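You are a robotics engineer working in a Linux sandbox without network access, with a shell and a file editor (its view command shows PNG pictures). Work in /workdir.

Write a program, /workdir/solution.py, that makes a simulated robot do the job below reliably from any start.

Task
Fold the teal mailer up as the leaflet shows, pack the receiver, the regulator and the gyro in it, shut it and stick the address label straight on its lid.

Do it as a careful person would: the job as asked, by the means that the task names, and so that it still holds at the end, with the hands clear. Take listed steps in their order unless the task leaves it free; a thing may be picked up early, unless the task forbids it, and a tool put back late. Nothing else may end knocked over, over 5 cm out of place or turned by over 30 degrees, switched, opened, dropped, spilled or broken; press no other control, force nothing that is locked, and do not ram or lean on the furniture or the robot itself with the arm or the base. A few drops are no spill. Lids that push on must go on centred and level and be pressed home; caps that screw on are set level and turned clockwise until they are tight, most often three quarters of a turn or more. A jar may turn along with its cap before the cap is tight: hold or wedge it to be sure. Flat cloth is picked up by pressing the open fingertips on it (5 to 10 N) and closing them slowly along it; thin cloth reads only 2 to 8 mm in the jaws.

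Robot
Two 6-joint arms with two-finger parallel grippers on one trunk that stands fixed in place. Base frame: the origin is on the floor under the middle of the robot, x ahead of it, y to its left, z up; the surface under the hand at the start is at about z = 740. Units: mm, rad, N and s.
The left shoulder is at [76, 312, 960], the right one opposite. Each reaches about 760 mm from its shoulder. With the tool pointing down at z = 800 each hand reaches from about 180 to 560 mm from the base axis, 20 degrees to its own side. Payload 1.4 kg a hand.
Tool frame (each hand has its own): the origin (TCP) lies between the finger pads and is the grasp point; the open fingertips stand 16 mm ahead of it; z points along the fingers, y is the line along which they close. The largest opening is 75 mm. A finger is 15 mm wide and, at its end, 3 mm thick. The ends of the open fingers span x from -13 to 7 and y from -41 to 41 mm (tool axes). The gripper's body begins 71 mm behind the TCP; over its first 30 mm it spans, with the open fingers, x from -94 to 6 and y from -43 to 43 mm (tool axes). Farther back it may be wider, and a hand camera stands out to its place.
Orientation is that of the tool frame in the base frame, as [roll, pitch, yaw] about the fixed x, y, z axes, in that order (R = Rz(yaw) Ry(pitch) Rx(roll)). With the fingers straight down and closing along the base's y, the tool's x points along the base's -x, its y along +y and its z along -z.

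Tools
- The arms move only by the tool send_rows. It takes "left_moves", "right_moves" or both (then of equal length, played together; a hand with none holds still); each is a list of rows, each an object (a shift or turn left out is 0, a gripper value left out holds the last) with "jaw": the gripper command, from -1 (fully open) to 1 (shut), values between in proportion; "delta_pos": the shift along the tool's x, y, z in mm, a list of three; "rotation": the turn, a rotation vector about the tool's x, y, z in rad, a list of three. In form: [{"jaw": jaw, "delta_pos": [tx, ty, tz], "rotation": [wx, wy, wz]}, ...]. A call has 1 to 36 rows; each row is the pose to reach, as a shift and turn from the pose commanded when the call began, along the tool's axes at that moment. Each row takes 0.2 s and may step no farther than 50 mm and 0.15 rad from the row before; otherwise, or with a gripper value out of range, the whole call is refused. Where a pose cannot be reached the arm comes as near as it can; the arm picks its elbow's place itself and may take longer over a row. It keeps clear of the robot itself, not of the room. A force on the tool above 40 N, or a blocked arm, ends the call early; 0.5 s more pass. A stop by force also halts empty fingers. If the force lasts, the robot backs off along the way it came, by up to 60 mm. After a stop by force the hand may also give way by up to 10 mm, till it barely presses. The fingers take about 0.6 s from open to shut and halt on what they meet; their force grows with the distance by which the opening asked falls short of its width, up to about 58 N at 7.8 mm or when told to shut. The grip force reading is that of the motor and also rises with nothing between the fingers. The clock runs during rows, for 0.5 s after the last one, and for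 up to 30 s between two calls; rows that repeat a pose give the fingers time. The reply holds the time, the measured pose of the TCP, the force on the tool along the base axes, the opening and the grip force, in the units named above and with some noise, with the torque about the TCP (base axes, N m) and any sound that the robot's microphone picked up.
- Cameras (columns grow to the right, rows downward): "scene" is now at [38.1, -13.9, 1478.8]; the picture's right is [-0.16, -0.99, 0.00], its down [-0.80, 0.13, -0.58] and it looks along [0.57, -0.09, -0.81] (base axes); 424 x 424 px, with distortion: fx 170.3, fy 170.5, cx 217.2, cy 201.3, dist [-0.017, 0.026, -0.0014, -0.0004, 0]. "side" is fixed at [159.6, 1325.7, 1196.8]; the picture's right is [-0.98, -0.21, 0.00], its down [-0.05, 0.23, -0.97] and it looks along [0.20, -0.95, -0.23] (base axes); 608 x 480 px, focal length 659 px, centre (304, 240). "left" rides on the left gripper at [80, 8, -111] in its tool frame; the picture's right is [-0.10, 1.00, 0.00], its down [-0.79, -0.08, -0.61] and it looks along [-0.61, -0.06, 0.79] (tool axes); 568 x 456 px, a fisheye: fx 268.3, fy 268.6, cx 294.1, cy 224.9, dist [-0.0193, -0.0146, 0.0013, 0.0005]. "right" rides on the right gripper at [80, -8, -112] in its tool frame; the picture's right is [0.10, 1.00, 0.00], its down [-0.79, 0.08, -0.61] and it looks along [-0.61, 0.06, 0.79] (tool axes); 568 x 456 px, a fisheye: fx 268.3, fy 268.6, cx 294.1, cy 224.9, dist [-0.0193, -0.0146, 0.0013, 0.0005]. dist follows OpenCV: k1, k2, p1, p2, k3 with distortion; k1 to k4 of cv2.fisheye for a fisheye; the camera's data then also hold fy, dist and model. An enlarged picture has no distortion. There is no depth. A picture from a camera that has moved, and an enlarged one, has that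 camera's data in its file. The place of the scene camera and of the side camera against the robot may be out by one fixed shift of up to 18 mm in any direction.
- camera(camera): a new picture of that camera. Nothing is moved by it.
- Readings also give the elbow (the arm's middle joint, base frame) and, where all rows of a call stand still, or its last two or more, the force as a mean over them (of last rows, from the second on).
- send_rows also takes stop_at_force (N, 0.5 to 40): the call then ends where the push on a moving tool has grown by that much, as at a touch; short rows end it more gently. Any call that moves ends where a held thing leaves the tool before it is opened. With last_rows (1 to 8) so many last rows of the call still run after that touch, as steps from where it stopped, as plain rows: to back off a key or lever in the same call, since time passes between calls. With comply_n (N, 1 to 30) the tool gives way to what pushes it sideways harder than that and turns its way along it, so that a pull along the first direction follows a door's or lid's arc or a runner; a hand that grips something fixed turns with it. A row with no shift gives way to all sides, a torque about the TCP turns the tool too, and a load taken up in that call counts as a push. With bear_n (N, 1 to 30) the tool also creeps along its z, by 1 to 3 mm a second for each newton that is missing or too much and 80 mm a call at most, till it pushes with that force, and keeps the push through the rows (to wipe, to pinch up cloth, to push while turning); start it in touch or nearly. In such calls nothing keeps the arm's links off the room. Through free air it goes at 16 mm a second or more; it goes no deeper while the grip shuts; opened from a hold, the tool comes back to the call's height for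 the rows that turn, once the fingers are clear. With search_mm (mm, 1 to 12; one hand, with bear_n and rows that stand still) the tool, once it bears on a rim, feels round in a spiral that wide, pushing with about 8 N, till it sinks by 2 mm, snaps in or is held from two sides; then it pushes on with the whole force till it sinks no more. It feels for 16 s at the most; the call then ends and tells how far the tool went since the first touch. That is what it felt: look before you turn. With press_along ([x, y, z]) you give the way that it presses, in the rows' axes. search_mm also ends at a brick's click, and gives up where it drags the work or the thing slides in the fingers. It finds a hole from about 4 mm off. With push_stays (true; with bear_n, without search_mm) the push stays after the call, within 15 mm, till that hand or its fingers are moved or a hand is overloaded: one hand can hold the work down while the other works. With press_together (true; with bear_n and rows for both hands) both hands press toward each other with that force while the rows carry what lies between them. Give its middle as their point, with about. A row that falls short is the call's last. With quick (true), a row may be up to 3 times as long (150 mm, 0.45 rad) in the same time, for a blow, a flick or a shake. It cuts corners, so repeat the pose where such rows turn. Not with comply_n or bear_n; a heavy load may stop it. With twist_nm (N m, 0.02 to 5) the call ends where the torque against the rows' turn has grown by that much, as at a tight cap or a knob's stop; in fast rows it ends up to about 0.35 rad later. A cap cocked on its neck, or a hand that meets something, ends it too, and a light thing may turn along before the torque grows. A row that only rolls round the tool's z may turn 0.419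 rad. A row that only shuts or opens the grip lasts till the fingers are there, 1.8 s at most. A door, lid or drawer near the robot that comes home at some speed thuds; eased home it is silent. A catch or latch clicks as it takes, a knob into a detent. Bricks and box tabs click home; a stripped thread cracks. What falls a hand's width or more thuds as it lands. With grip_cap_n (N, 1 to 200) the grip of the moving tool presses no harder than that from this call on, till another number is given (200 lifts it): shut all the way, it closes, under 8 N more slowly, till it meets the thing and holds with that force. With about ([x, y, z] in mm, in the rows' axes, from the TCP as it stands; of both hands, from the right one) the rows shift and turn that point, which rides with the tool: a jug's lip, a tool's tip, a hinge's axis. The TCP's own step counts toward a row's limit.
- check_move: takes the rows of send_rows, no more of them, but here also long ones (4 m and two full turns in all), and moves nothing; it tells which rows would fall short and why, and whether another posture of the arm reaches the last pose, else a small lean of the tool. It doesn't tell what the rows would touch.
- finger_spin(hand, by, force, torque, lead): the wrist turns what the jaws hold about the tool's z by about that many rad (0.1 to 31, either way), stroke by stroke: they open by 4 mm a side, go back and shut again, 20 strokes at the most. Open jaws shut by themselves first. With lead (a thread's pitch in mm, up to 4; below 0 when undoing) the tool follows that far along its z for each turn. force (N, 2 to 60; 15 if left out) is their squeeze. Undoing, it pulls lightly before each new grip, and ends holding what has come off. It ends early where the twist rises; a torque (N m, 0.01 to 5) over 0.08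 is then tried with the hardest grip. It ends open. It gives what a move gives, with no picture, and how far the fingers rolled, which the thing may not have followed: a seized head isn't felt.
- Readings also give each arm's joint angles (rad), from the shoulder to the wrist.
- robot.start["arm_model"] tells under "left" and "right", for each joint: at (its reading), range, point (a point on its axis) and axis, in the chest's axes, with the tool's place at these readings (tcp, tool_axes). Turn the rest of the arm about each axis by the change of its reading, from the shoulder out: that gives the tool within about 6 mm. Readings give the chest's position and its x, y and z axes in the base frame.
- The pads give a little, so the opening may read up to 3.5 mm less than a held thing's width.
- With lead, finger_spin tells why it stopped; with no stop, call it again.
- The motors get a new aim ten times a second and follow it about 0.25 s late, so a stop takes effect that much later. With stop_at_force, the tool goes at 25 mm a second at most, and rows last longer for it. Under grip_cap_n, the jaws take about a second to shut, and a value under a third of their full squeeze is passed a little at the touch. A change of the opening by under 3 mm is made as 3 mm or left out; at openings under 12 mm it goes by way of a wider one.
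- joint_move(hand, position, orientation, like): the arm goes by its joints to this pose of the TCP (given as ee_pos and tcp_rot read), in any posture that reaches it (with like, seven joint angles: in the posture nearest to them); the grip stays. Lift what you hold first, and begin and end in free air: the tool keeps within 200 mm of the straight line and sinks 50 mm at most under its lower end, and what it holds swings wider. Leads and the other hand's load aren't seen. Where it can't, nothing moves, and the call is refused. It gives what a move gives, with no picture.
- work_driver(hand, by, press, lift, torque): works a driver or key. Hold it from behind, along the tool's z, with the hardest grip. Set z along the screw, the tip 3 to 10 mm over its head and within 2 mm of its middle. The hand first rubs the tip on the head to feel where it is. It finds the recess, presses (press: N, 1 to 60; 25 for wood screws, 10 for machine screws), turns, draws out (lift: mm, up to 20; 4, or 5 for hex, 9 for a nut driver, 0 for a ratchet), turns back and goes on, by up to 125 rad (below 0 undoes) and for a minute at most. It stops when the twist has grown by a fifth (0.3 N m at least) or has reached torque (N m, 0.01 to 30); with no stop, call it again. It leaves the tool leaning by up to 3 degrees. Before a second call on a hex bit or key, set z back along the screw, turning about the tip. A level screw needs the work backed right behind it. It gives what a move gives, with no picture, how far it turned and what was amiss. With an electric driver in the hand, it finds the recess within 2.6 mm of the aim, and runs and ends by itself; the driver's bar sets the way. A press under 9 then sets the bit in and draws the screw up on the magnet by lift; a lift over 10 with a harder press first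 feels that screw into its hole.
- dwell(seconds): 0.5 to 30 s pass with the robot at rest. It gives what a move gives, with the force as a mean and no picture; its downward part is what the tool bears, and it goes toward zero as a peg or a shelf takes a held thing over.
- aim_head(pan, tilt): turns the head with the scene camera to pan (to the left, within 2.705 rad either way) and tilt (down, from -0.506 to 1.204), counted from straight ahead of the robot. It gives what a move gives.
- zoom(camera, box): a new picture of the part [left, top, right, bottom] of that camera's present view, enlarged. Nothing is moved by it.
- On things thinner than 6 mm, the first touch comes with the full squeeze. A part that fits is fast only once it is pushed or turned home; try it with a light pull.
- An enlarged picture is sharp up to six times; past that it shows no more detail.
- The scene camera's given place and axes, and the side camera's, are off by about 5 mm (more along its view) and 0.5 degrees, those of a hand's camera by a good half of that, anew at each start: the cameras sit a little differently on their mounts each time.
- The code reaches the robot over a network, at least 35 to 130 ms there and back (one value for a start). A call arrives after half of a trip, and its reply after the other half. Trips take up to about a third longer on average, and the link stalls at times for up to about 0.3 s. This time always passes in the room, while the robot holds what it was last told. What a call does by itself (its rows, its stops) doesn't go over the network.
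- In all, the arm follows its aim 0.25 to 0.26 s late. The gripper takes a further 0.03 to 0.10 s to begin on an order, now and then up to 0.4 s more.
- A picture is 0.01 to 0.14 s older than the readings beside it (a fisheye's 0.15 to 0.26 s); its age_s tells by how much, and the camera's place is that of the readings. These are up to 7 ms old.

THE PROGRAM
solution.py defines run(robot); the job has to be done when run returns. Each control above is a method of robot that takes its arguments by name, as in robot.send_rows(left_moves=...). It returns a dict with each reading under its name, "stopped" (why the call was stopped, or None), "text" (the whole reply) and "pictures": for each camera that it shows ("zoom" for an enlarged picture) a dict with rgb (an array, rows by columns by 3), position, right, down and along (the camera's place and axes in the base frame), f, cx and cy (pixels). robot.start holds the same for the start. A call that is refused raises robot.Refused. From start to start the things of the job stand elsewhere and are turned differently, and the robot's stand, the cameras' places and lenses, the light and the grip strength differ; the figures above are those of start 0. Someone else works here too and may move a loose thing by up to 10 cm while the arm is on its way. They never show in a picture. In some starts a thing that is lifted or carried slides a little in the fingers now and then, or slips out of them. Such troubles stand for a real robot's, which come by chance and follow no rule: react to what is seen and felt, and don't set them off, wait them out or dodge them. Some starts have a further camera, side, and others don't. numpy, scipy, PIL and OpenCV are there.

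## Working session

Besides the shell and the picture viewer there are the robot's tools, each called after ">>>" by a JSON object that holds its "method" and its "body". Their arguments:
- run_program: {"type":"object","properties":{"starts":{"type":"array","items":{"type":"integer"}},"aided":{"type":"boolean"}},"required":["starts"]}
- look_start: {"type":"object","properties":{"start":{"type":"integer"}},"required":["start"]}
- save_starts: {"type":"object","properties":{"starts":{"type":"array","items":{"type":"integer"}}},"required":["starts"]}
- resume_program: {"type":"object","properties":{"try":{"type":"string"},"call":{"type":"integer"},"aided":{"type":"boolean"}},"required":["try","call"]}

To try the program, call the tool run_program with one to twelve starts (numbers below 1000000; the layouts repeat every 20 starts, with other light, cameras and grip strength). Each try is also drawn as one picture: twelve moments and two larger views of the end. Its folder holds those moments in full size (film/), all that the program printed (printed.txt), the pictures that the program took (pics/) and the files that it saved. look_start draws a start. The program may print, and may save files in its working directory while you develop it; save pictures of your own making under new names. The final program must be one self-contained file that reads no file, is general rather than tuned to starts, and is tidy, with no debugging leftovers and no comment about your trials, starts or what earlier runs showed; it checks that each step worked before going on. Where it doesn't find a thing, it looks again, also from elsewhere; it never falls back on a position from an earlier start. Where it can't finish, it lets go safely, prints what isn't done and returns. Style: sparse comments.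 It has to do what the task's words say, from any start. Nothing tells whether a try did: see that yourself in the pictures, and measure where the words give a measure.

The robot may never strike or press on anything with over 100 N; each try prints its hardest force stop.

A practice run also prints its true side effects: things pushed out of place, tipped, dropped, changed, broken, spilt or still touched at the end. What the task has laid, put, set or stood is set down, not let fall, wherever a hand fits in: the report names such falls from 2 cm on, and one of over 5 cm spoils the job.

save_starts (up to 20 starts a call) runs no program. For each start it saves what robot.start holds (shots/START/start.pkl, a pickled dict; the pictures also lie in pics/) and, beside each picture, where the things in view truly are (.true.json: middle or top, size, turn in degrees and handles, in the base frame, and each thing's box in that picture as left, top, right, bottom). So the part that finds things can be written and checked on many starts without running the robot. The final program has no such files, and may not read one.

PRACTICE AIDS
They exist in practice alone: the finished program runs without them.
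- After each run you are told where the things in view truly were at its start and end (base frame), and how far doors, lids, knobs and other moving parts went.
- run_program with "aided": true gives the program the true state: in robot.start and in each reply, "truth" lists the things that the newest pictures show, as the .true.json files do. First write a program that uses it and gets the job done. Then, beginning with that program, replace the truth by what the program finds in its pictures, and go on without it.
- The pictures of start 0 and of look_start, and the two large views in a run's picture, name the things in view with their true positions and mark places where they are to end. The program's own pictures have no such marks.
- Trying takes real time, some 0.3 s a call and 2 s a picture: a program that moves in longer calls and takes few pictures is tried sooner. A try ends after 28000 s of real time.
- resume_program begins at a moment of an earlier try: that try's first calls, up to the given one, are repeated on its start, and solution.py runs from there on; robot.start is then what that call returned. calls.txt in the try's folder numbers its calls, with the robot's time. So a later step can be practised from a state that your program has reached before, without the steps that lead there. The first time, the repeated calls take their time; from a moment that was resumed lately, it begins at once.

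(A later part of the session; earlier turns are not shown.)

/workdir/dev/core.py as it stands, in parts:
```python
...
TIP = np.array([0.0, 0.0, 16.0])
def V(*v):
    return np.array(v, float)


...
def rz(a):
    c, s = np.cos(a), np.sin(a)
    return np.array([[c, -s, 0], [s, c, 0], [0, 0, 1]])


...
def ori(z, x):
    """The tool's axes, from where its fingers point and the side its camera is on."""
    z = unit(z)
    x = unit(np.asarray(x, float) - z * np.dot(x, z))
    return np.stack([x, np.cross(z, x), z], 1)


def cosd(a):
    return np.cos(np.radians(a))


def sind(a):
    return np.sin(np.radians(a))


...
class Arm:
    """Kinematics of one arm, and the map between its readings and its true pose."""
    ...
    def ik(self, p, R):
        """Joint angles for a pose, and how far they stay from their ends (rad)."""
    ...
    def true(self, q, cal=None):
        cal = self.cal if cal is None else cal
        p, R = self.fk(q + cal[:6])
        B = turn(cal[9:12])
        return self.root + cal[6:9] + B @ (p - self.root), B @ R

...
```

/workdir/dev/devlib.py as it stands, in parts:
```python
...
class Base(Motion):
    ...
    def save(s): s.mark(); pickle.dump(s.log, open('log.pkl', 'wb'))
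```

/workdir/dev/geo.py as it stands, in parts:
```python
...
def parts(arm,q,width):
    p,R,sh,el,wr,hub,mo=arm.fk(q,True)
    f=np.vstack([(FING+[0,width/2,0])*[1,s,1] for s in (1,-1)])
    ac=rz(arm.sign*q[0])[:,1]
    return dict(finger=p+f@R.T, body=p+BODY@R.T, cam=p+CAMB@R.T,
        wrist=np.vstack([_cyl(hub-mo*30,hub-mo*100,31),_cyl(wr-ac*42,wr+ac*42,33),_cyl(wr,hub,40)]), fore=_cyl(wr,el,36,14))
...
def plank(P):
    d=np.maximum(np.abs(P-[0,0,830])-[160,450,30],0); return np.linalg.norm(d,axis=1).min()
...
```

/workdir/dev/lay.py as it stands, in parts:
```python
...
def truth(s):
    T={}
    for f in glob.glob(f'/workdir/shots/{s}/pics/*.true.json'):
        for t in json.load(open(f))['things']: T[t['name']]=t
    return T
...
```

```bash
cd /workdir; cat dev/box.py dev/devlib.py dev/e.py dev/cal.py
```

```text
# ---------------------------------------------------------------- the mailer
# Its frame: the middle of the base on the table, x along it to the right, y toward the lid.

CARD = 3.0
FRONT, SIDE, EAR, LID, TUCK, WING, TOP, INNER = 56.5, 93.2, 90.0, 119.1, 228.4, 83.0, 156.3, 163.05


def both(half):
    return half + [(-x, y) for x, y in half[::-1]]


def make_panels():
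    """For each panel: its parent, a point of its crease, the way it extends, its flat outline."""
    ear = [(90, 60), (138.6, 60), (142.2, 63.5), (142.2, 101.5), (117.4, 115.4), (90, 117.5)]
    wing = [(83, 121.5), (95, 125), (108, 132), (121, 145.3), (135.4, 167.8), (135.4, 203), (83, 221.7)]
    panels = {
        'base': (None, (0, 0), (0, 1), both([(SIDE, -FRONT), (SIDE, FRONT)])),
        'front': ('base', (0, -FRONT), (0, -1), both([(4, -109), (10, -114), (11, -119.3), (90, -119.3), (90, -FRONT)])),
        'back': ('base', (0, FRONT), (0, 1), both([(90, FRONT), (90, LID)])),
        'lid': ('back', (0, LID), (0, 1), both([(82.7, LID), (82.7, TUCK)])),
        'tuck': ('lid', (0, TUCK), (0, 1), both([(77, TUCK), (77, 266), (74.5, 275), (67, 282.5), (58, 285)]))}
    for s, tag in ((1, '+'), (-1, '-')):
        for name, parent, at, outline in (
                ('front ear', 'front', EAR, [(x, -y) for x, y in ear[::-1]]), ('back ear', 'back', EAR, ear),
                ('wing', 'lid', WING, wing),
                ('outer', 'base', SIDE, [(SIDE, -56.8), (TOP, -56.8), (TOP, 56.8), (SIDE, 56.8)]),
                ('top', 'outer' + tag, TOP, [(TOP, -53.3), (INNER, -53.3), (INNER, 53.3), (TOP, 53.3)]),
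                ('inner', 'top' + tag, INNER, [(INNER, -53.3), (224, -50.7), (224, 50.7), (INNER, 53.3)])):
            panels[name + tag] = (parent, (s * at, 0), (s, 0), [(s * x, y) for x, y in outline[::s]])
    return panels


PANELS = make_panels()


def fold(angles):
    """For each panel the turn and shift that take its flat points to their places."""
    frames = {}
    for name, (parent, at, way, _) in PANELS.items():
        R, t = frames.get(parent, (np.eye(3), np.zeros(3)))
        Q = turn(V(way[1], -way[0], 0) * np.radians(angles.get(name, 0)))
        c = V(*at, CARD / 2)
        frames[name] = (R @ Q, t + R @ (c - Q @ c))
    return frames


def folded(panel, point, angles):
    R, t = fold(angles)[panel]
    return R @ V(*point) + t


import pickle, base64
np.set_printoptions(precision=1, suppress=True, linewidth=200)
SHORT = {'front wall':'F','back wall':'B','lid':'L','right outer wall':'Ro','right wall top':'Rt','right inner wall':'Ri','left outer wall':'Lo','left wall top':'Lt','left inner wall':'Li','right front ear':'Rfe','left front ear':'Lfe','right back ear':'Rbe','left back ear':'Lbe','right lid wing':'Rw','left lid wing':'Lw','tuck flap':'T'}
class Base(Motion):
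    def __init__(s, robot):
        s.log = []; s.T = {}; s.n = 0
        super().__init__(robot)
        if STATE:
            st = pickle.loads(base64.b64decode(STATE))
            for h in HANDS: s.arm[h].__dict__.update(st['arm'][h])
            s.O, s.M, s.cams, s.n = st['O'], st['M'], st['cams'], st['n']
        else:
            s.frame(); s.cams = {k: camera_of(v) for k, v in robot.start['pictures'].items()}
            for c in s.cams.values(): c.pop('rgb')
            key = tuple(s.T['teal mailer']['centre'][:2])
            for h in HANDS:
                if key in CAL: s.arm[h].cal = V(*CAL[key][h])
    def mark(s):
        pickle.dump(dict(arm={h: s.arm[h].__dict__ for h in HANDS}, O=s.O, M=s.M, cams=s.cams, n=s.n), open(f'state{s.n}.pkl', 'wb')); print('MARK', s.n)
    def note(s, r):
        for t in r.get('truth', []): s.T[t['name'].replace('teal mailer ', '')] = t
        return super().note(r)
    def call(s, name, **k):
        r = super().call(name, **k); s.n += 1; s.log.append((name, k, r))
        e = ' | '.join(l for l in r['text'].split('\n') if not l.startswith(('left_', 'right_', 'clock', 'chest', 'head', 'left joints allow', 'right joints allow', 'stops so far')))
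        if e and name not in ('zoom', 'camera'): print(f'[{s.n}]  !', e[:250])
        return r
    def frame(s):
        m = s.T['teal mailer']; s.O = V(m['centre'][0], m['centre'][1], 740); s.M = rz(np.radians(m['yaw']))
    def tip(s, sd, k=0): return V(sd,1,1)*(s.M.T@(s.aim(HANDS[::sd][k])[0]-s.O))
    def st(s, sd, tag='', both=False, only=False):
        tr = {t['name'].replace('teal mailer ', ''): t for t in s.reply.get('truth', [])}
        m = tr.get('teal mailer'); S = V(sd,1,1); I = lambda v: ','.join(f'{x:.0f}' for x in np.round(v)+0.)
        mm = '' if m is None else f"box {I(s.M.T@(V(*m['centre'])-s.O))} {m['yaw']-np.degrees(np.arctan2(s.M[1,0], s.M[0,0])):.0f}" + (f" t{m['tilt']}" if m['tilt'] else '')
        o = ''
        for h in HANDS[::sd][:1+both-only]:
            o += f" {h[0]} {I(S*(s.M.T@(s.pose(h)[0]-s.O)))} d {I(S*(s.M.T@(s.aim(h)[0]-s.pose(h)[0])))} F {I(S*(s.M.T@V(*s.reply[h+'_force'])))}" + (f" w{s.width(h):.0f}" if s.width(h) > 1 else '')
        print(f'[{s.n}]', tag, o, mm, ' '.join(f"{SHORT.get(n, n)}={t['now']:.0f}" for n, t in tr.items() if 'now' in t and abs(t['now']) > 1.5))
    def lk(s, cam, P, half):
        c = s.cams[cam]; u = project(c, s.O+s.M@V(*P)); half *= c['f']/np.linalg.norm(s.O+s.M@V(*P)-c['p'])
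        return s.call('zoom', camera=cam, box=[float(u[0]-half), float(u[1]-half), float(u[0]+half), float(u[1]+half)])
    def cam(s, c): return s.call('camera', camera=c)
    def save(s): s.mark(); pickle.dump(s.log, open('log.pkl', 'wb'))
def run(robot):
    b = Job(robot)
    def look(P, half):
        b.lk('scene', P, half); b.st(1, 'look'); b.mark()
    b.lk('scene', (0,0,100), 150); b.frame(); b.shut_lid(1); b.go(1,at((200,-40,160))); look((0,0,70), 150); b.wait(10); look((0,0,70), 150)
    b.save()
CAL = {(411.0, -11.0): {'right': [0.0008, 0.01148, 0.00837, -0.03124, 0.00302, -0.01464, -4.59955, 0.11589, -0.26241, 0.00281, -0.01384, 2e-05, 1.34242, 0.73727, -2.49785, 0.00238, -0.00402, -0.0002], 'left': [-0.00039, 0.01224, 0.00276, -0.0532, 0.00367, 0.02911, -12.75252, 1.85851, -0.01804, -0.0022, -0.01505, 1e-05, -0.51115, 0.9101, 3.50931, -0.00337, 0.00496, -0.00036]}, (311.0, -14.0): {'right': [0.00931, 0.00351, 0.0086, 0.05354, 0.03232, 0.00409, 14.34997, 2.37398, -4.30891, 0.00384, -0.01067, 0.00021, -1.09736, 4.05773, -1.59504, 0.0054, -0.00078, -0.00028], 'left': [-0.00404, 0.01447, 0.01053, 0.00871, -0.02895, 0.07699, 5.99885, 6.58538, -1.35213, 0.00122, -0.019, 9e-05, -3.37281, -0.90681, -2.31684, 0.00171, -0.00273, -0.0007]}}
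```

```bash
cd /workdir; cat dev/dry.py dev/d1.py dev/d2.py dev/geo.py; cat mont
```

```text
"""dry run: steps against a fake robot; prints the tightest clearances of each call"""
import sys; sys.path.insert(0,'/workdir/dev')
exec(open('/workdir/dev/geo.py').read())
LAST={}
_fold=fold
def fold(angles):
    LAST.update(angles); return _fold(angles)
class W(tuple): pass
_S={}
def cloud(A):
    k=tuple(sorted((n,round(float(v))) for n,v in A.items()))
    if k not in _S:
        if 'flat' not in _S: _S['flat']=sheet({},5)
        F=_fold(A); P={n:v@F[n][0].T+F[n][1] for n,v in _S['flat'].items()}
        Q=np.vstack(list(P.values()))
        if 'tip' in A: c=V(0,-FRONT,0); Q=np.vstack([v if n.startswith('front') else (v-c)@rx(np.radians(A['tip'])).T+c for n,v in P.items()])
        _S[k]=(cKDTree(Q),np.concatenate([[n]*len(v) for n,v in P.items()]))
    return _S[k]
class Base(Motion):
    verbose=True; feeder=250
    def __init__(s,L):
        s.arm={h:Arm(h) for h in HANDS}; s.O,s.M=frame(*L); s.A={}; s.w={h:75 for h in HANDS}; s.time=0; s.rows=[]; s.draw=[]; s.wa={}; s.clicks=2
        for h,a in s.arm.items():
            a.q=a.goal=a.drive=a.ik(V(315,-250*a.sign,957),ori((0,0,-1),(-1,0,0)))[0]; a.sent=a.read=a.fk(a.q)
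    def pose(s,h): return s.aim(h)
    def tip(s, sd, k=0): return V(sd,1,1)*(s.M.T@(s.aim(HANDS[::sd][k])[0]-s.O))
    def st(s,*a,**k): pass
    def mark(s): pass
    def lk(s,*a): pass
    def width(s,h): return s.w[h]
    def call(s,name,**k): s.time+=k.get('seconds',0)+.2
    def move(s,paths,*a,**k):
        n=max(len(w) for w in paths.values()); s.ways=None
        for i in range(n):
            s.wa=s.was[i] if getattr(s,'was',None) and i<len(s.was) else s.wa
            Motion.move(s,{h:[w[min(i,len(w)-1)]] for h,w in paths.items()},*a,**k)
        s.was=None; s.time+=.7; s.report(); return True
    def travel(s,*a,**k): Motion.travel(s,*a,**k); s.time+=.7; s.report(); return True
    def play(s,steps,**k):
        n=len(next(iter(steps.values()))); s.time+=.2*n
        for i in range(n):
            D={}
            for h,seq in steps.items():
                a=s.arm[h]; q,jaw,F=seq[i]; a.q=a.goal=q; a.push=F
                if jaw is not None: s.w[h]=(1-jaw)*37.5
            if i==n-1 or i%3==2: s.look_over(list(steps),i==n-1)
        return True
    def look_over(s,hs,end):
        T,names=cloud({**s.A,**s.wa}); H={}; R=s.rows
        for h,a in s.arm.items():
            P=parts(a,a.q,s.w[h]); H[h]={n:(v-s.O)@s.M for n,v in P.items()}
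            if h in hs:
                m=np.minimum(a.q-a.LOW,a.HIGH-a.q); R.append((h[0]+' m',np.degrees(m.min()),f'j{m.argmin()+1}')); R.append((h[0]+' elbow',np.degrees(a.q[2]-a.LOW[2]),''))
                d=a.q+a.give(a.q,a.push)
                R.append((h[0]+' plank',min(plank(np.vstack(list(x.values()))) for x in (P,parts(a,d,s.w[h]))),''))
                Q=np.vstack(list(H[h].values())); R.append((h[0]+' feeder',np.linalg.norm(np.maximum(np.abs(Q-[s.feeder+60,0,0])-[60,150,75],0),axis=1).min(),''))
            for n,v in H[h].items():
                if not end and s.wa: continue
                d,i=T.query(v,distance_upper_bound=14)
                for nm in set(names[i[d<14]]):
                    if n!='finger' or FINGERS: R.append((f'{h[0]} {n}:{nm}',d[d<14][names[i[d<14]]==nm].min()-1.5,''))
                R.append((f'{h[0]} {n}:table',v[:,2].min()+(15 if n=='finger' else 0),'') ) if n!='finger' or (h in hs and a.push[2]>-1) else None
        Ql=np.vstack(list(H['left'].values()))[::2]; R.append(('gap',cKDTree(Ql).query(np.vstack(list(H['right'].values()))[::2],distance_upper_bound=60)[0].min(),'')); s.H=H
    def report(s):
        f=sys._getframe(2)
        while f.f_code.co_name in ('go','fly','press','both'): f=f.f_back
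        B={}
        for k,v,t in s.rows:
            if k not in B or v<B[k][0]: B[k]=(v,t)
        lim=lambda k: 18 if k.endswith(' m') else 40 if 'elbow' in k else 30 if 'plank' in k else 20 if k=='gap' or 'table' in k or 'feeder' in k else 2 if 'finger' in k else 9
        o=' '.join(f'{k}={v:.0f}{t}' for k,(v,t) in B.items() if v<lim(k))
        if o and s.verbose: print(f'  {f.f_code.co_name}:{f.f_lineno}',o)
        s.rows=[]
    def pic(s,tag=''):
        ims=[]; T,_=cloud({**s.A,**s.wa})
        for A in (V([1,0,0],[0,-1,0],[0,0,1]),V([1,0,0],[0,0,-1],[0,-1,0]),V([0,1,0],[0,0,-1],[1,0,0])):
            im=np.full((330,420,3),255,np.uint8); L=[(T.data,(150,150,0))]+[(v,{'finger':(0,0,200),'cam':(0,160,0)}.get(n,(60,60,60) if k=='right' else (160,100,100))) for k in s.H for n,v in s.H[k].items() if n!='fore']
            Q=np.vstack([v@A.T for v,c in L]); C=np.vstack([np.tile(c,(len(v),1)) for v,c in L]); o=Q[:,2].argsort(); u=(Q[o,:2]*.85+[210,165 if A[2,2] else 310]).astype(int); ok=(u>=0).all(1)&(u<[420,330]).all(1)
            im[u[ok,1],u[ok,0]]=C[o][ok]; cv2.putText(im,tag,(3,12),0,.4,(0,0,0)); ims.append(im)
        s.draw.append(np.hstack(ims))
FINGERS='-f' in sys.argv
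exec(compile(open('/workdir/dev/steps.py').read(),'steps.py','exec'))
_at=at
def at(*a,**k):
    w=W(_at(*a,**k)); w.A=dict(LAST); return w
_go=Job.go
def go(s,sd,work=None,hold=None,**k):
    ws=work if isinstance(work,list) else [work]; s.was=[]; cur=s.wa
    for w in ws:
        A=getattr(w,'A',None)
        if A: cur={(n.replace('+','-') if sd<0 else n):v for n,v in A.items()}
        s.was.append(cur)
    LAST.clear(); return _go(s,sd,work,hold,**k)
Job.go=go
_grip=Job.grip
def grip(s,back,front=0,*a):
    w=_grip(s,back,front,*a); w.A['tip']=front; LAST['tip']=front; return w
Job.grip=grip
def done(b,**A): b.A.update({k.replace('_',' ').replace('P','+').replace('N','-'):v for k,v in A.items()}); b.wa={}; LAST.clear(); print('t',round(b.time),A)
from dry import *
b=Job(LAY[18]); G=frame(float(sys.argv[1]),float(sys.argv[2]),-90); b.feeder=330; b.verbose=False
b.O,b.M=G; done(b,front=87,back=85,wingP=30,back_earN=85,front_earN=85)
b.fly(-1,at((170,-40,150),lean(-.5,0,0),SHUT),at((-170,-40,150),lean(.5,0,180),SHUT)); b.hold_front(-1); b.verbose=True
b.raise_side(-1); b.roll_side(-1); done(b,outerN=90,topN=90,innerN=90)
b.let_go(-1); b.go(1,at((190,-40,150))); b.hold_front(1); b.shift(1,400,float(sys.argv[3]))
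b.fold_ear(1,'back'); done(b,back_earP=85,back=80); b.stand_back(1); done(b,back=85); b.fold_ear(1,'front'); done(b,front_earP=85)
b.flatten_wing(); done(b,wingP=0); b.raise_side(1); b.roll_side(1); done(b,outerP=90,topP=90,innerP=90)
from dry import *
b=Job(LAY[18]); G=frame(float(sys.argv[1]),float(sys.argv[2]),-90); b.feeder=310; b.verbose=False
b.O,b.M=G; done(b,front=88,back=88,back_earN=90,front_earN=90,outerN=90,topN=90,innerN=90,back_earP=90,front_earP=90,outerP=90,topP=90,innerP=90)
b.fly(1,at((220,-40,150),lean(-.5,0,0),SHUT),at(*PINCH,SHUT)); b.verbose=True
b.twist_wing(1); done(b,wingP=67); b.squeeze_wing(1); done(b,wingP=98)
b.let_go(1); b.go(-1,at((190,-40,150))); b.hold_front(-1)
b.twist_wing(-1); done(b,wingN=67); b.squeeze_wing(-1); done(b,wingN=98)
b.fold_tuck(-1); done(b,tuck=58); b.let_go(-1); b.go(1,at((200,-40,160))); b.shut_lid(1)
"""offline checks: hand shape, distances, drawing"""
import sys; sys.path.insert(0,'/workdir/dev')
exec(open('/workdir/dev/core.py').read()+open('/workdir/dev/box.py').read())
from scipy.spatial import cKDTree
np.set_printoptions(precision=1, suppress=True, linewidth=200)
def _finger():
    P=[]
    for z in np.arange(16,-59,-4.):
        x0=np.interp(-z,[-16,32,43,53],[-6,-48,-60,-94]); t=np.interp(-z,[-16,12,60],[3,7,25])
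        for x in np.linspace(x0,6.5,max(int((6.5-x0)/5),2)+1): P+=[(x,0,z),(x,t,z)]
        for y in np.arange(0,t,5): P+=[(x0,y,z),(6.5,y,z)]
    return np.array(P)
FING=_finger()
def _box(lo,hi,d=8):
    g=np.stack(np.meshgrid(*[np.linspace(a,b,int((b-a)/d)+2) for a,b in zip(lo,hi)],indexing='ij'),-1).reshape(-1,3)
    return g[((g==lo)|(g==hi)).any(1)]
def _cyl(a,b,r,d=9):
    a,b=V(*a),V(*b); z=unit(b-a); x=unit(np.cross(z,[.3,.5,.81])); y=np.cross(z,x)
    return np.array([a+(b-a)*t+r*(np.cos(u)*x+np.sin(u)*y) for t in np.linspace(0,1,int(np.linalg.norm(b-a)/d)+2) for u in np.arange(0,6.28,d/r)]+[a,b])
BODY=np.vstack([_box((-94,-43,-86),(6,43,-60)),_cyl((-44,0,-86),(-44,0,-195),29),_box((-92,-15,-108),(-72,15,-86))])
CAMB=np.vstack([_box((-15,-5,-126),(80,5,-116)),_box((74,-18,-134),(100,18,-106))])
def parts(arm,q,width):
    p,R,sh,el,wr,hub,mo=arm.fk(q,True)
    f=np.vstack([(FING+[0,width/2,0])*[1,s,1] for s in (1,-1)])
    ac=rz(arm.sign*q[0])[:,1]
    return dict(finger=p+f@R.T, body=p+BODY@R.T, cam=p+CAMB@R.T,
        wrist=np.vstack([_cyl(hub-mo*30,hub-mo*100,31),_cyl(wr-ac*42,wr+ac*42,33),_cyl(wr,hub,40)]), fore=_cyl(wr,el,36,14))
def sheet(angles,d=4):
    out={}
    for n,(R,t) in fold(angles).items():
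        o=np.array(PANELS[n][3],np.float32); lo,hi=o.min(0),o.max(0)
        g=[(x,y) for x in np.arange(lo[0],hi[0],d) for y in np.arange(lo[1],hi[1],d) if cv2.pointPolygonTest(o,(float(x),float(y)),False)>0]
        for a,b in zip(o,np.roll(o,1,0)): g+=[a+(b-a)*u for u in np.linspace(0,1,int(np.linalg.norm(b-a)/2)+2)]
        g=np.array(g); out[n]=np.c_[g,np.full(len(g),1.5)]@R.T+t
    return out
def plank(P):
    d=np.maximum(np.abs(P-[0,0,830])-[160,450,30],0); return np.linalg.norm(d,axis=1).min()
def frame(x,y,yaw): return V(x,y,740),rz(np.radians(yaw))
def check(F,angles,tag='',draw=None,**hands):
    """hands: r=(tip,R,width) in the M frame"""
    O,M=F; S=sheet(angles); names=np.concatenate([[n]*len(v) for n,v in S.items()]); T=cKDTree(np.vstack(list(S.values()))); H={}; out=tag
    for k,(tip,R,w) in hands.items():
        a=Arm({'r':'right','l':'left'}[k]); q,m=a.ik(O+M@V(*tip)-M@R@TIP,M@R); P=parts(a,q,w); j=np.minimum(q-a.LOW,a.HIGH-q).argmin()
        out+=f' | {k} m{np.degrees(m):.0f}(j{j+1}) plank{plank(np.vstack(list(P.values()))):.0f}'
        P={n:(v-O)@M for n,v in P.items()}; H[k]=P
        for n,v in P.items():
            d,i=T.query(v); b=d.argmin()
            if d[b]<15: out+=f' {n}:{names[i[b]]}={d[b]-1.5:.0f}'
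            if n!='finger' and v[:,2].min()<15: out+=f' {n}:table={v[:,2].min():.0f}'
    if len(H)==2:
        d=[(cKDTree(v).query(u)[0].min(),n,m) for n,u in H['r'].items() for m,v in H['l'].items()]; d=min(d); out+=f' | gap {d[0]:.0f} {d[1]}-{d[2]}'
    print(out)
    if draw is not None:
        ims=[]
        for A in (V([1,0,0],[0,-1,0],[0,0,1]),V([1,0,0],[0,0,-1],[0,-1,0]),V([0,1,0],[0,0,-1],[1,0,0])):
            im=np.full((330,420,3),255,np.uint8); L=[(np.vstack(list(S.values())),(150,150,0))]+[(v,{'finger':(0,0,200),'cam':(0,160,0)}.get(n,(60,60,60) if k=='r' else (160,100,100))) for k in H for n,v in H[k].items() if n!='fore']
            Q=np.vstack([v@A.T for v,c in L]); C=np.vstack([np.tile(c,(len(v),1)) for v,c in L]); o=Q[:,2].argsort(); u=(Q[o,:2]*.75+[210,165 if A[2,2] else 300]).astype(int); ok=(u>=0).all(1)&(u<[420,330]).all(1)
            im[u[ok,1],u[ok,0]]=C[o][ok]; cv2.putText(im,tag,(3,12),0,.4,(0,0,0)); ims.append(im)
        draw.append(np.hstack(ims))
def show(draw): cv2.imwrite('/workdir/pics/a.png',np.vstack(draw))
LAY=[(334,-87,-80),(237,4,-77),(294,-36,-70),(259,39,-109),(258,-112,-104),(399,-82,-75),(279,-43,-100),(263,-44,-102),(263,9,-109),(394,142,-101),(356,-23,-76),(333,47,-114),(411,-11,-71),(349,-32,-84),(374,-110,-62),(257,-3,-98),(277,-100,-113),(348,-40,-73),(311,-14,-72),(281,49,-76)]
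def mir(tip,z,x,w=0,s=1): m=V(s,1,1); return (V(*tip)*m,ori(V(*z)*m,V(*x)*m),w)
#!/usr/bin/env python3
import sys,glob
from PIL import Image, ImageDraw
# mont run cols size n1 n2 ...   (numbers of pics, or all)
run=sorted(glob.glob(f'/workdir/runs/{int(sys.argv[1]):03d}_*'))[0] if sys.argv[1].isdigit() else sys.argv[1]
cols=int(sys.argv[2]); W=int(sys.argv[3]); fs=[]
for a in sys.argv[4:] or ['all']:
    if a=='all': fs+=[f for f in sorted(glob.glob(run+'/pics/*.png')) if '/000_' not in f]
    elif '-' in a and a.replace('-','').isdigit():
        lo,hi=map(int,a.split('-'))
        for n in range(lo,hi+1): fs+=sorted(glob.glob(run+f'/pics/{n:03d}_*.png'))
    elif a.isdigit(): fs+=sorted(glob.glob(run+f'/pics/{int(a):03d}_*.png'))
    else: fs+=sorted(glob.glob(run+'/'+a))
ims=[Image.open(f).convert('RGB') for f in fs]
ims=[m.resize((W,int(m.size[1]*W/m.size[0])),Image.LANCZOS) for m in ims]
H=max(m.size[1] for m in ims); rows=(len(ims)+cols-1)//cols
o=Image.new('RGB',(W*min(cols,len(ims)),H*rows))
for i,(m,f) in enumerate(zip(ims,fs)):
    ImageDraw.Draw(m).text((3,3),f.split('/')[-1][:-4],fill=(255,0,0)); o.paste(m,((i%cols)*W,(i//cols)*H))
o.save('/workdir/pics/a.png'); print(o.size,len(ims))
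```

```bash
cd /workdir; cat dev/pnp.py dev/e4.py dev/mkcal.py dev/t13.py; python3 - <<'E'
import json,glob
f=sorted(glob.glob('shots/18/pics/*'))
print(f)
d=json.load(open('shots/18/pics/000_scene.true.json')) if glob.glob('shots/18/pics/000_scene.true.json') else None
print(d.keys())
for k,v in d.items():
    if isinstance(v,list):
        for t in v:
            if 'now' not in t: print(t)
    else: print(k,v)
E
```

```text
import sys; sys.path.insert(0,'/workdir/dev')
from lib0 import *
from scipy.ndimage import map_coordinates
HALF=[(0,285),(58,285),(67,282.5),(74.5,275),(77,266),(77,228.4),(82.7,228.4),(82.7,221.7),(135.4,203),(135.4,167.8),(122,144.6),(108.5,131),(95,124),(83,121.5),None,
      (90.3,117.5),(117.4,115.4),(142.2,101.5),(142.2,63.5),(138.6,60),None,(142,56.8),(156.9,56.8),(156.9,53.3),(224,50.7),(224,40),None,(224,17),(224,-17),None,(224,-40),(224,-50.7),(156.9,-53.3),(156.9,-56.8),(142,-56.8),None,
      (138.6,-60),(142.2,-63.5),(142.2,-101.5),(117.4,-115.4),(90.3,-117.5),(90.3,-119.3),(12,-119.3),None,
      (84.4,18),(89.2,18),(89.2,41.4),(84.4,41.4),(84.4,18),None,(84.4,-41.4),(89.2,-41.4),(89.2,-18),(84.4,-18),(84.4,-41.4)]
def samples(step=5):
    P=[];N=[];I=[]
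    for i,(a,b) in enumerate(zip(HALF,HALF[1:])):
        if a is None or b is None: continue
        a,b=A(*a),A(*b); L=np.linalg.norm(b-a); t=(b-a)/L
        if L<6: continue
        n=int(np.ceil((L-3)/step))
        for k in range(n):
            p=a+t*(1.5+(L-3)*(k+.5)/n)
            for s in (1,-1): P.append([s*p[0],p[1],3]); N.append([-s*t[1],t[0],0]); I.append(i)
    return np.array(P),np.array(N),np.array(I)
PS,NS,IS=samples()
def teal(rgb):
    f=cv2.GaussianBlur(rgb.astype(np.float32),(0,0),0.7)
    return (f[...,1]*.6+f[...,2]*.4-f[...,0]), f.mean(-1)
def moved(c,x,about):
    R=Rot.from_rotvec(x[3:]).as_matrix(); d=dict(c)
    d['position']=about+R@(np.array(c['position'])-about)+x[:3]
    for k in('right','down','along'): d[k]=R@np.array(c[k])
    return d
def fit(c,O,M,about,draw=False):
    t,v=teal(c['rgb']); P=O+PS@M.T; N=NS@M.T
    x=np.zeros(6); H,W=t.shape
    for rng in (30,30,24,18,12,8,5,3,3,2.5):
        cc=moved(c,x,about)
        Q=P.copy(); facing=((cc['position']-P)*N).sum(1)>0; Q[facing,2]-=3
        u=project(cc,Q); n=project(cc,Q+N*.5)-u
        tt=project(cc,Q+np.cross(N,[0,0,1])*.5)-u; tt/=np.linalg.norm(tt,axis=1)[:,None]
        m=np.stack([-tt[:,1],tt[:,0]],1); m*=np.sign((m*n).sum(1))[:,None]
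        s=np.arange(-rng-3,rng+3.01,.5)
        g=u[:,None]+s[None,:,None]*m[:,None]
        T=map_coordinates(t,[g[...,1]-.5,g[...,0]-.5],order=1,cval=np.nan); V=map_coordinates(v,[g[...,1]-.5,g[...,0]-.5],order=1,cval=0)
        inn=T[:,:-12]; out=T[:,12:]; vout=V[:,12:]
        warm=-T*0+V
        step=(T[:,4:-8]-T[:,8:-4])
        ok=(inn>12)&(out<-3)&(vout>35)
        thin=(IS>=len(HALF)-11)
        ok[thin]=((inn>12)&(np.minimum(T[:,8:-4],T[:,10:-2])<0)&(V[:,9:-3]>35))[thin]
        sc=np.where(ok,np.nan_to_num(step),0)*(1-.4*np.abs(s[6:-6])/rng)
        k=sc.argmax(1); good=sc.max(1)>6; d=s[6:-6][k]
        if rng>6: good&=~thin
        J=np.stack([((project(moved(c,x+e,about),Q)-u)*m).sum(1)/e.sum() for e in np.diag([.1,.1,.1,1e-3,1e-3,1e-3])],1)
        dx=np.zeros(6); pr=np.array([1/10]*3+[1/.08]*3)
        for it in range(6):
            r=d-J@dx; w=good/(1+(r/(rng/3))**2)/(rng/3)**2
            dx=np.linalg.solve(J.T@(J*w[:,None])+np.diag(pr**2),J.T@(w*d)-pr**2*x)
        x=x+dx
    cov=np.linalg.inv(J.T@(J*w[:,None])+np.diag(pr**2))
    cc=moved(c,x,about)
    return x,cc,good,r,np.sqrt(np.diag(cov)),project(cc,Q),np.linalg.norm(Q-cc['position'],axis=1)
def blank(st):
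    import json,glob
    L={'front wall':(0,-87.9),'back wall':(0,87.9),'right outer wall':(124.9,0),'left outer wall':(-124.9,0),'right front ear':(114.9,-86.7),'left front ear':(-114.9,-86.7),'right back ear':(114.9,86.7),'left back ear':(-114.9,86.7),'right inner wall':(194.1,0),'left inner wall':(-194.1,0),'right wall top':(159.8,0),'left wall top':(-159.8,0),'teal mailer':(0,0)}
    a=np.array([L[n] for n in st if n in L]); b=np.array([st[n]['centre'][:2] for n in st if n in L])
    U,_,Vt=np.linalg.svd((b-b.mean(0)).T@(a-a.mean(0))); R=U@Vt; M=np.eye(3); M[:2,:2]=R
    return np.r_[b.mean(0)-R@a.mean(0),740],M
if __name__=='__main__':
    res={}
    for run in sys.argv[1:]:
        L=pickle.load(open(f'/workdir/runs/{run}/log.pkl','rb')); T={}
        for n,k,r in L:
            for t in r.get('truth',[]): T[t['name'].replace('teal mailer ','')]=t
        O,M=blank(T); ims=[]; res[run]=[]; E=[]
        for n,k,r in L:
            if 'left_ee_pos' in r: last=r
            if n!='camera': continue
            h=k['camera']; c=r['pictures'][h]; p=A(*last[h+'_ee_pos']); R=Rot.from_euler('xyz',last[h+'_tcp_rot']).as_matrix()
            x,cc,good,rr,sd,u,dist=fit(c,O,M,p)
            print(h[0],p,'dp',x[:3],'dR',np.degrees(x[3:]),'tool',R.T@x[:3],np.degrees(R.T@x[3:]),good.sum(),f'{np.std(rr[good]):.2f}',sd[:3].round(1))
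            res[run].append((h,np.array(last[h+'_joint angles']),p,R,x,sd))
            E+= [(i,e*dd/268) for i,e,dd in zip(IS[good],rr[good],dist[good])]
            im=c['rgb'].copy()
            for q,g in zip(u,good): cv2.circle(im,(int(q[0]),int(q[1])),2,(255,0,0) if g else (255,255,0),-1)
            ims.append(cv2.resize(im,(270,216),interpolation=cv2.INTER_AREA))
        E=np.array(E); print({HALF[int(i)]:round(np.median(E[E[:,0]==i,1]),1) for i in np.unique(E[:,0])})
    pickle.dump(res,open('/workdir/dev/pnp.pkl','wb'))
    cv2.imwrite('/workdir/pics/a.png',np.vstack([np.hstack(ims[i:i+7]) for i in range(0,28,7)])[...,::-1])
def run(robot):
    b = begin(robot)
    for h, sg in (('right', 1), ('left', -1)):
        o = 'left' if sg == 1 else 'right'
        b.go(o, (A(300, 330*sg, 960), DOWN, 1))
        for P, z, x in [((0,0,200),(0,0,-1),(0,-1,0)), ((0,0,100),(0,0,-1),(0,-1,0)), ((0,20,30),(0,0,-1),(0,-1,0)),
                        ((60,20,30),(0,0,-1),(1,-1,0)), ((60,20,30),(0,0,-1),(1,0,0)), ((60,20,30),(-0.6,0,-1),(1,0,0)), ((60,20,30),(-0.6,0,-1),(0,-1,0)),
                        ((60,20,40),(-1.5,0,-1),(0,-1,0)), ((60,60,30),(0,0.5,-1),(0,-1,0)), ((60,120,30),(-0.5,0.5,-1),(1,-1,0)), ((150,60,30),(0,0,-1),(0,-1,0)),
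                        ((200,0,30),(0,0,-1),(0,-1,0)), ((0,20,30),(0,0,-1),(0,-1,0)), ((0,0,200),(0,0,-1),(0,-1,0))]:
            m = A(sg,1,1)
            b.go(h, (*b.W(A(*P)*m, ori(A(*z)*m, A(*x)*m)), 1), step=25)
            b.call('dwell', seconds=0.5)
            b.cam(h)
    save()
import sys,pickle; sys.path.insert(0,'/workdir/dev')
from core import *
np.set_printoptions(precision=1,suppress=True,linewidth=200)
res=pickle.load(open('/workdir/dev/pnp.pkl','rb')); CAL={}
for run,D in res.items():
    st=pickle.load(open(f'/workdir/shots/{run.split("start")[1]}/start.pkl','rb'))
    key={'12':(411.,-11.),'18':(311.,-14.)}[run.split("start")[1]]; CAL[key]={}
    for h in HANDS:
        a=Arm(h); E=[d for d in D if d[0]==h]
        def f(x):
            r=[x/a.SPREAD]
            for _,q,p,R,e,sd in E:
                tp,tR=a.true(a.ik(p,R)[0],x)
                r.append((tp+tR@x[12:15]-p-e[:3])/.8); r.append(turn_of(tR@turn(x[15:])@(turn(e[3:])@R).T)/.003)
            return np.concatenate(r)
        o=least_squares(f,np.zeros(18),x_scale=a.SPREAD); x=o.x; CAL[key][h]=[round(float(v),5) for v in x]
        print(run,h,np.degrees(x[:6]),x[6:9],np.degrees(x[9:12]),x[12:15],np.degrees(x[15:]),o.fun[18:].std().round(2),np.sqrt(np.diag(np.linalg.inv(o.jac.T@o.jac)))[12:15])
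open('/workdir/dev/cal.py','w').write(f'CAL = {CAL}\n')
from lay import *
def outline(c,yaw,a,b):
    g=np.linspace(-1,1,60); P=np.vstack([np.c_[g*a,0*g+s*b] for s in(1,-1)]+[np.c_[0*g+s*a,g*b] for s in(1,-1)])
    return P@rz(np.radians(yaw))[:2,:2].T+c[:2]
def obst(s):
    T=truth(s); P=np.array([T[n]['centre'] for n in ('receiver','regulator','gyro')]); d=np.linalg.svd(P[:,:2]-P[:,:2].mean(0))[2][0]
    l=T['address label']; c=V(*l['centre'])
    return outline(P.mean(0),np.degrees(np.arctan2(d[1],d[0])),125,70), np.vstack([outline(c+rz(np.radians(l['yaw']))@V(0,48,0),l['yaw'],60,59),outline(c,l['yaw'],42,35)]),T
if __name__=='__main__':
  for s in range(20):
    A,B,T=obst(s); m=T['teal mailer']; o=[]
    for lo,hi in ((325,455),(250,650)):
        a=A[(A[:,0]>lo)&(A[:,0]<hi),1]; b=B[(B[:,0]>lo)&(B[:,0]<hi+50),1]
        o.append((round(a.min()) if len(a) else 999, round(b.max()) if len(b) else -999))
    print(s,m['centre'][:2],m['yaw'],o,o[0][0]-o[0][1],[T[n]['centre'][:2] for n in ('receiver','regulator','gyro')],T['address label']['centre'][:2],T['address label']['yaw'])
['shots/18/pics/000_left.json', 'shots/18/pics/000_left.png', 'shots/18/pics/000_left.true.json', 'shots/18/pics/000_right.json', 'shots/18/pics/000_right.png', 'shots/18/pics/000_right.true.json', 'shots/18/pics/000_scene.json', 'shots/18/pics/000_scene.png', 'shots/18/pics/000_scene.true.json', 'shots/18/pics/000_side.json', 'shots/18/pics/000_side.png', 'shots/18/pics/000_side.true.json']
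dict_keys(['time_s', 'things'])
time_s 0.0
{'name': 'teal mailer', 'centre': [311.0, -14.0, 741.0], 'size': [186.0, 113.0, 3.0], 'yaw': -72.0, 'tilt': 0, 'foot_top_z': [740.0, 743.0], 'box': [196, 221, 256, 265]}
{'name': 'receiver', 'centre': [422.0, 374.0, 752.0], 'size': [56.0, 34.0, 16.0], 'yaw': -10.0, 'tilt': 0, 'foot_top_z': [744.0, 760.0], 'box': [115, 204, 130, 220]}
{'name': 'teal mailer inside', 'top': [315.0, -13.0, 743.0], 'size': [142.0, 86.0], 'yaw': -72.0}
{'name': 'regulator', 'centre': [412.0, 300.0, 753.0], 'size': [52.0, 32.0, 18.0], 'yaw': -3.0, 'tilt': 0, 'foot_top_z': [744.0, 762.0], 'box': [135, 206, 148, 222]}
{'name': 'gyro', 'centre': [432.0, 449.0, 752.0], 'size': [42.0, 30.0, 16.0], 'yaw': -1.0, 'tilt': 0, 'foot_top_z': [744.0, 760.0], 'box': [97, 204, 110, 215]}
{'name': 'address label', 'centre': [358.0, -368.0, 815.0], 'size': [85.0, 70.0, 0.0], 'yaw': -70.0, 'tilt': 0, 'foot_top_z': [815.0, 816.0], 'box': [315, 209, 349, 234]}
{'name': 'sunscreen', 'centre': [265.0, 585.0, 781.0], 'size': [40.0, 26.0, 82.0], 'yaw': -100.0, 'tilt': 0, 'foot_top_z': [740.0, 822.0], 'box': [32, 241, 58, 256]}
```

```bash
cd /workdir; ls runs/073*/ runs/073*/pics | head -40; python3 - <<'E'
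from PIL import Image
ims=[Image.open(f'shots/18/pics/000_{n}.png').convert('RGB') for n in ('scene','left','right')]
ims[0]=ims[0].crop((0,100,424,324)).resize((1136,600),Image.LANCZOS)
o=Image.new('RGB',(1136,1056)); o.paste(ims[0],(0,0)); o.paste(ims[1],(0,600)); o.paste(ims[2],(568,600)); o.save('pics/a.png')
E
```

```text
runs/073_start18/:
calls.txt
film
film.png
log.pkl
pics
printed.txt
solution.py
state195.pkl
state204.pkl
state206.pkl

runs/073_start18/pics:
247_zoom.json
247_zoom.png
248_zoom.json
248_zoom.png
264_zoom.json
264_zoom.png
266_zoom.json
266_zoom.png
```

View /workdir/pics/a.png

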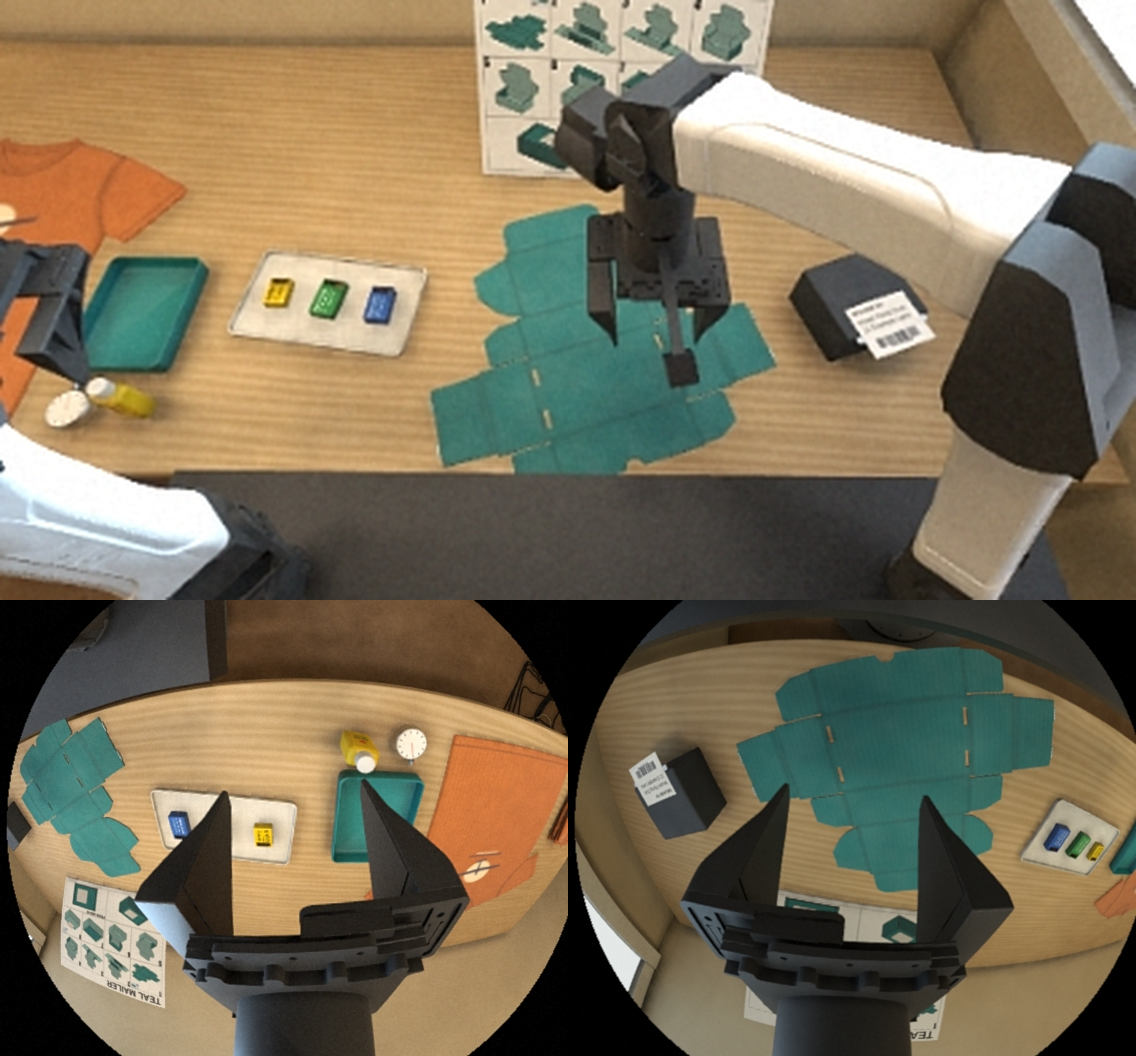

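```bash
cd /workdir/dev; cat lay.py; cat > t15.py <<'E'
from lay import *
def pose(phi,t):
    z=V(-sind(phi)*cosd(t),cosd(phi)*cosd(t),-sind(t)); return ori(z,(-cosd(phi),-sind(phi),0))
a=Arm('right')
for phi,t in ((55,15),(55,25),(45,20),(45,30),(70,20),(30,35)):
    o=''
    for s in range(20):
        l=truth(s)['address label']; O=V(*l['centre']); M=rz(np.radians(l['yaw'])); R=M@pose(phi,t); w=[]
        for tip in (V(30,-24,0),V(30,-24,0)-45*pose(phi,t)[:,2]*[1,1,0]):
            q,m=a.ik(O+M@tip-R@TIP,R); P=np.vstack(list(parts(a,q,30).values())); w.append((np.degrees(m),plank(P),-P[:,1].min(),P[:,2].min()-740))
        w=np.array(w); o+=f' {s}:{w[:,0].min():.0f}/{w[:,1].min():.0f}'
    print(phi,t,o,w[0,2:])
print([(truth(s)['address label']['centre'][:2],truth(s)['address label']['yaw']) for s in range(20)])
E
python3 t15.py
```

```text
import json,glob,numpy as np,cv2,sys
sys.path.insert(0,'/workdir/dev')
exec(open('/workdir/dev/core.py').read()+open('/workdir/dev/box.py').read())
def truth(s):
    T={}
    for f in glob.glob(f'/workdir/shots/{s}/pics/*.true.json'):
        for t in json.load(open(f))['things']: T[t['name']]=t
    return T
if __name__=='__main__':
  ims=[]
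  for s in range(20):
    T=truth(s); im=np.full((270,380,3),255,np.uint8)
    U=lambda P:(np.c_[190-P[:,1]*.32,265-(P[:,0]-50)*.32]).astype(np.int32)
    def rect(c,yaw,a,b,col): cv2.polylines(im,[U(np.array([(a,b),(-a,b),(-a,-b),(a,-b)])@rz(np.radians(yaw))[:2,:2].T+c[:2])],True,col)
    m=T['teal mailer']
    for n,p in PANELS.items(): cv2.polylines(im,[U(np.array(p[3])@rz(np.radians(m['yaw']))[:2,:2].T+m['centre'][:2])],True,(150,150,0))
    P=np.array([T[n]['centre'] for n in ('receiver','regulator','gyro') if n in T]); d=np.linalg.svd(P[:,:2]-P[:,:2].mean(0))[2][0]
    rect(P.mean(0),np.degrees(np.arctan2(d[1],d[0])),125,70,(100,100,100))
    l=T.get('address label')
    if l: rect(V(*l['centre'])+rz(np.radians(l['yaw']))@V(0,48,0),l['yaw'],60,59,(0,0,0)); rect(V(*l['centre']),l['yaw'],42,35,(0,0,255))
    rect(V(0,0),0,160,450,(0,120,200)); rect(V(390,0),90,227,57,(255,0,255))
    cv2.putText(im,str(s),(3,14),0,.5,(0,0,0)); ims.append(im)
  cv2.imwrite('/workdir/pics/a.png',np.vstack([np.hstack(ims[i:i+5]) for i in range(0,20,5)]))Traceback (most recent call last):
  File "/workdir/dev/t15.py", line 10, in <module>
    q,m=a.ik(O+M@tip-R@TIP,R); P=np.vstack(list(parts(a,q,30).values())); w.append((np.degrees(m),plank(P),-P[:,1].min(),P[:,2].min()-740))
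                                                ^^^^^
NameError: name 'parts' is not defined. Did you mean: 'vars'?
```

```bash
cd /workdir; python3 - <<'E'
from PIL import Image
o=Image.new('RGB',(424*4,250*5))
for s in range(20):
    o.paste(Image.open(f'shots/{s}/pics/000_scene.png').convert('RGB').crop((0,80,424,330)),((s%4)*424,(s//4)*250))
o.save('pics/a.png')
E
```

```text
(no output)
```

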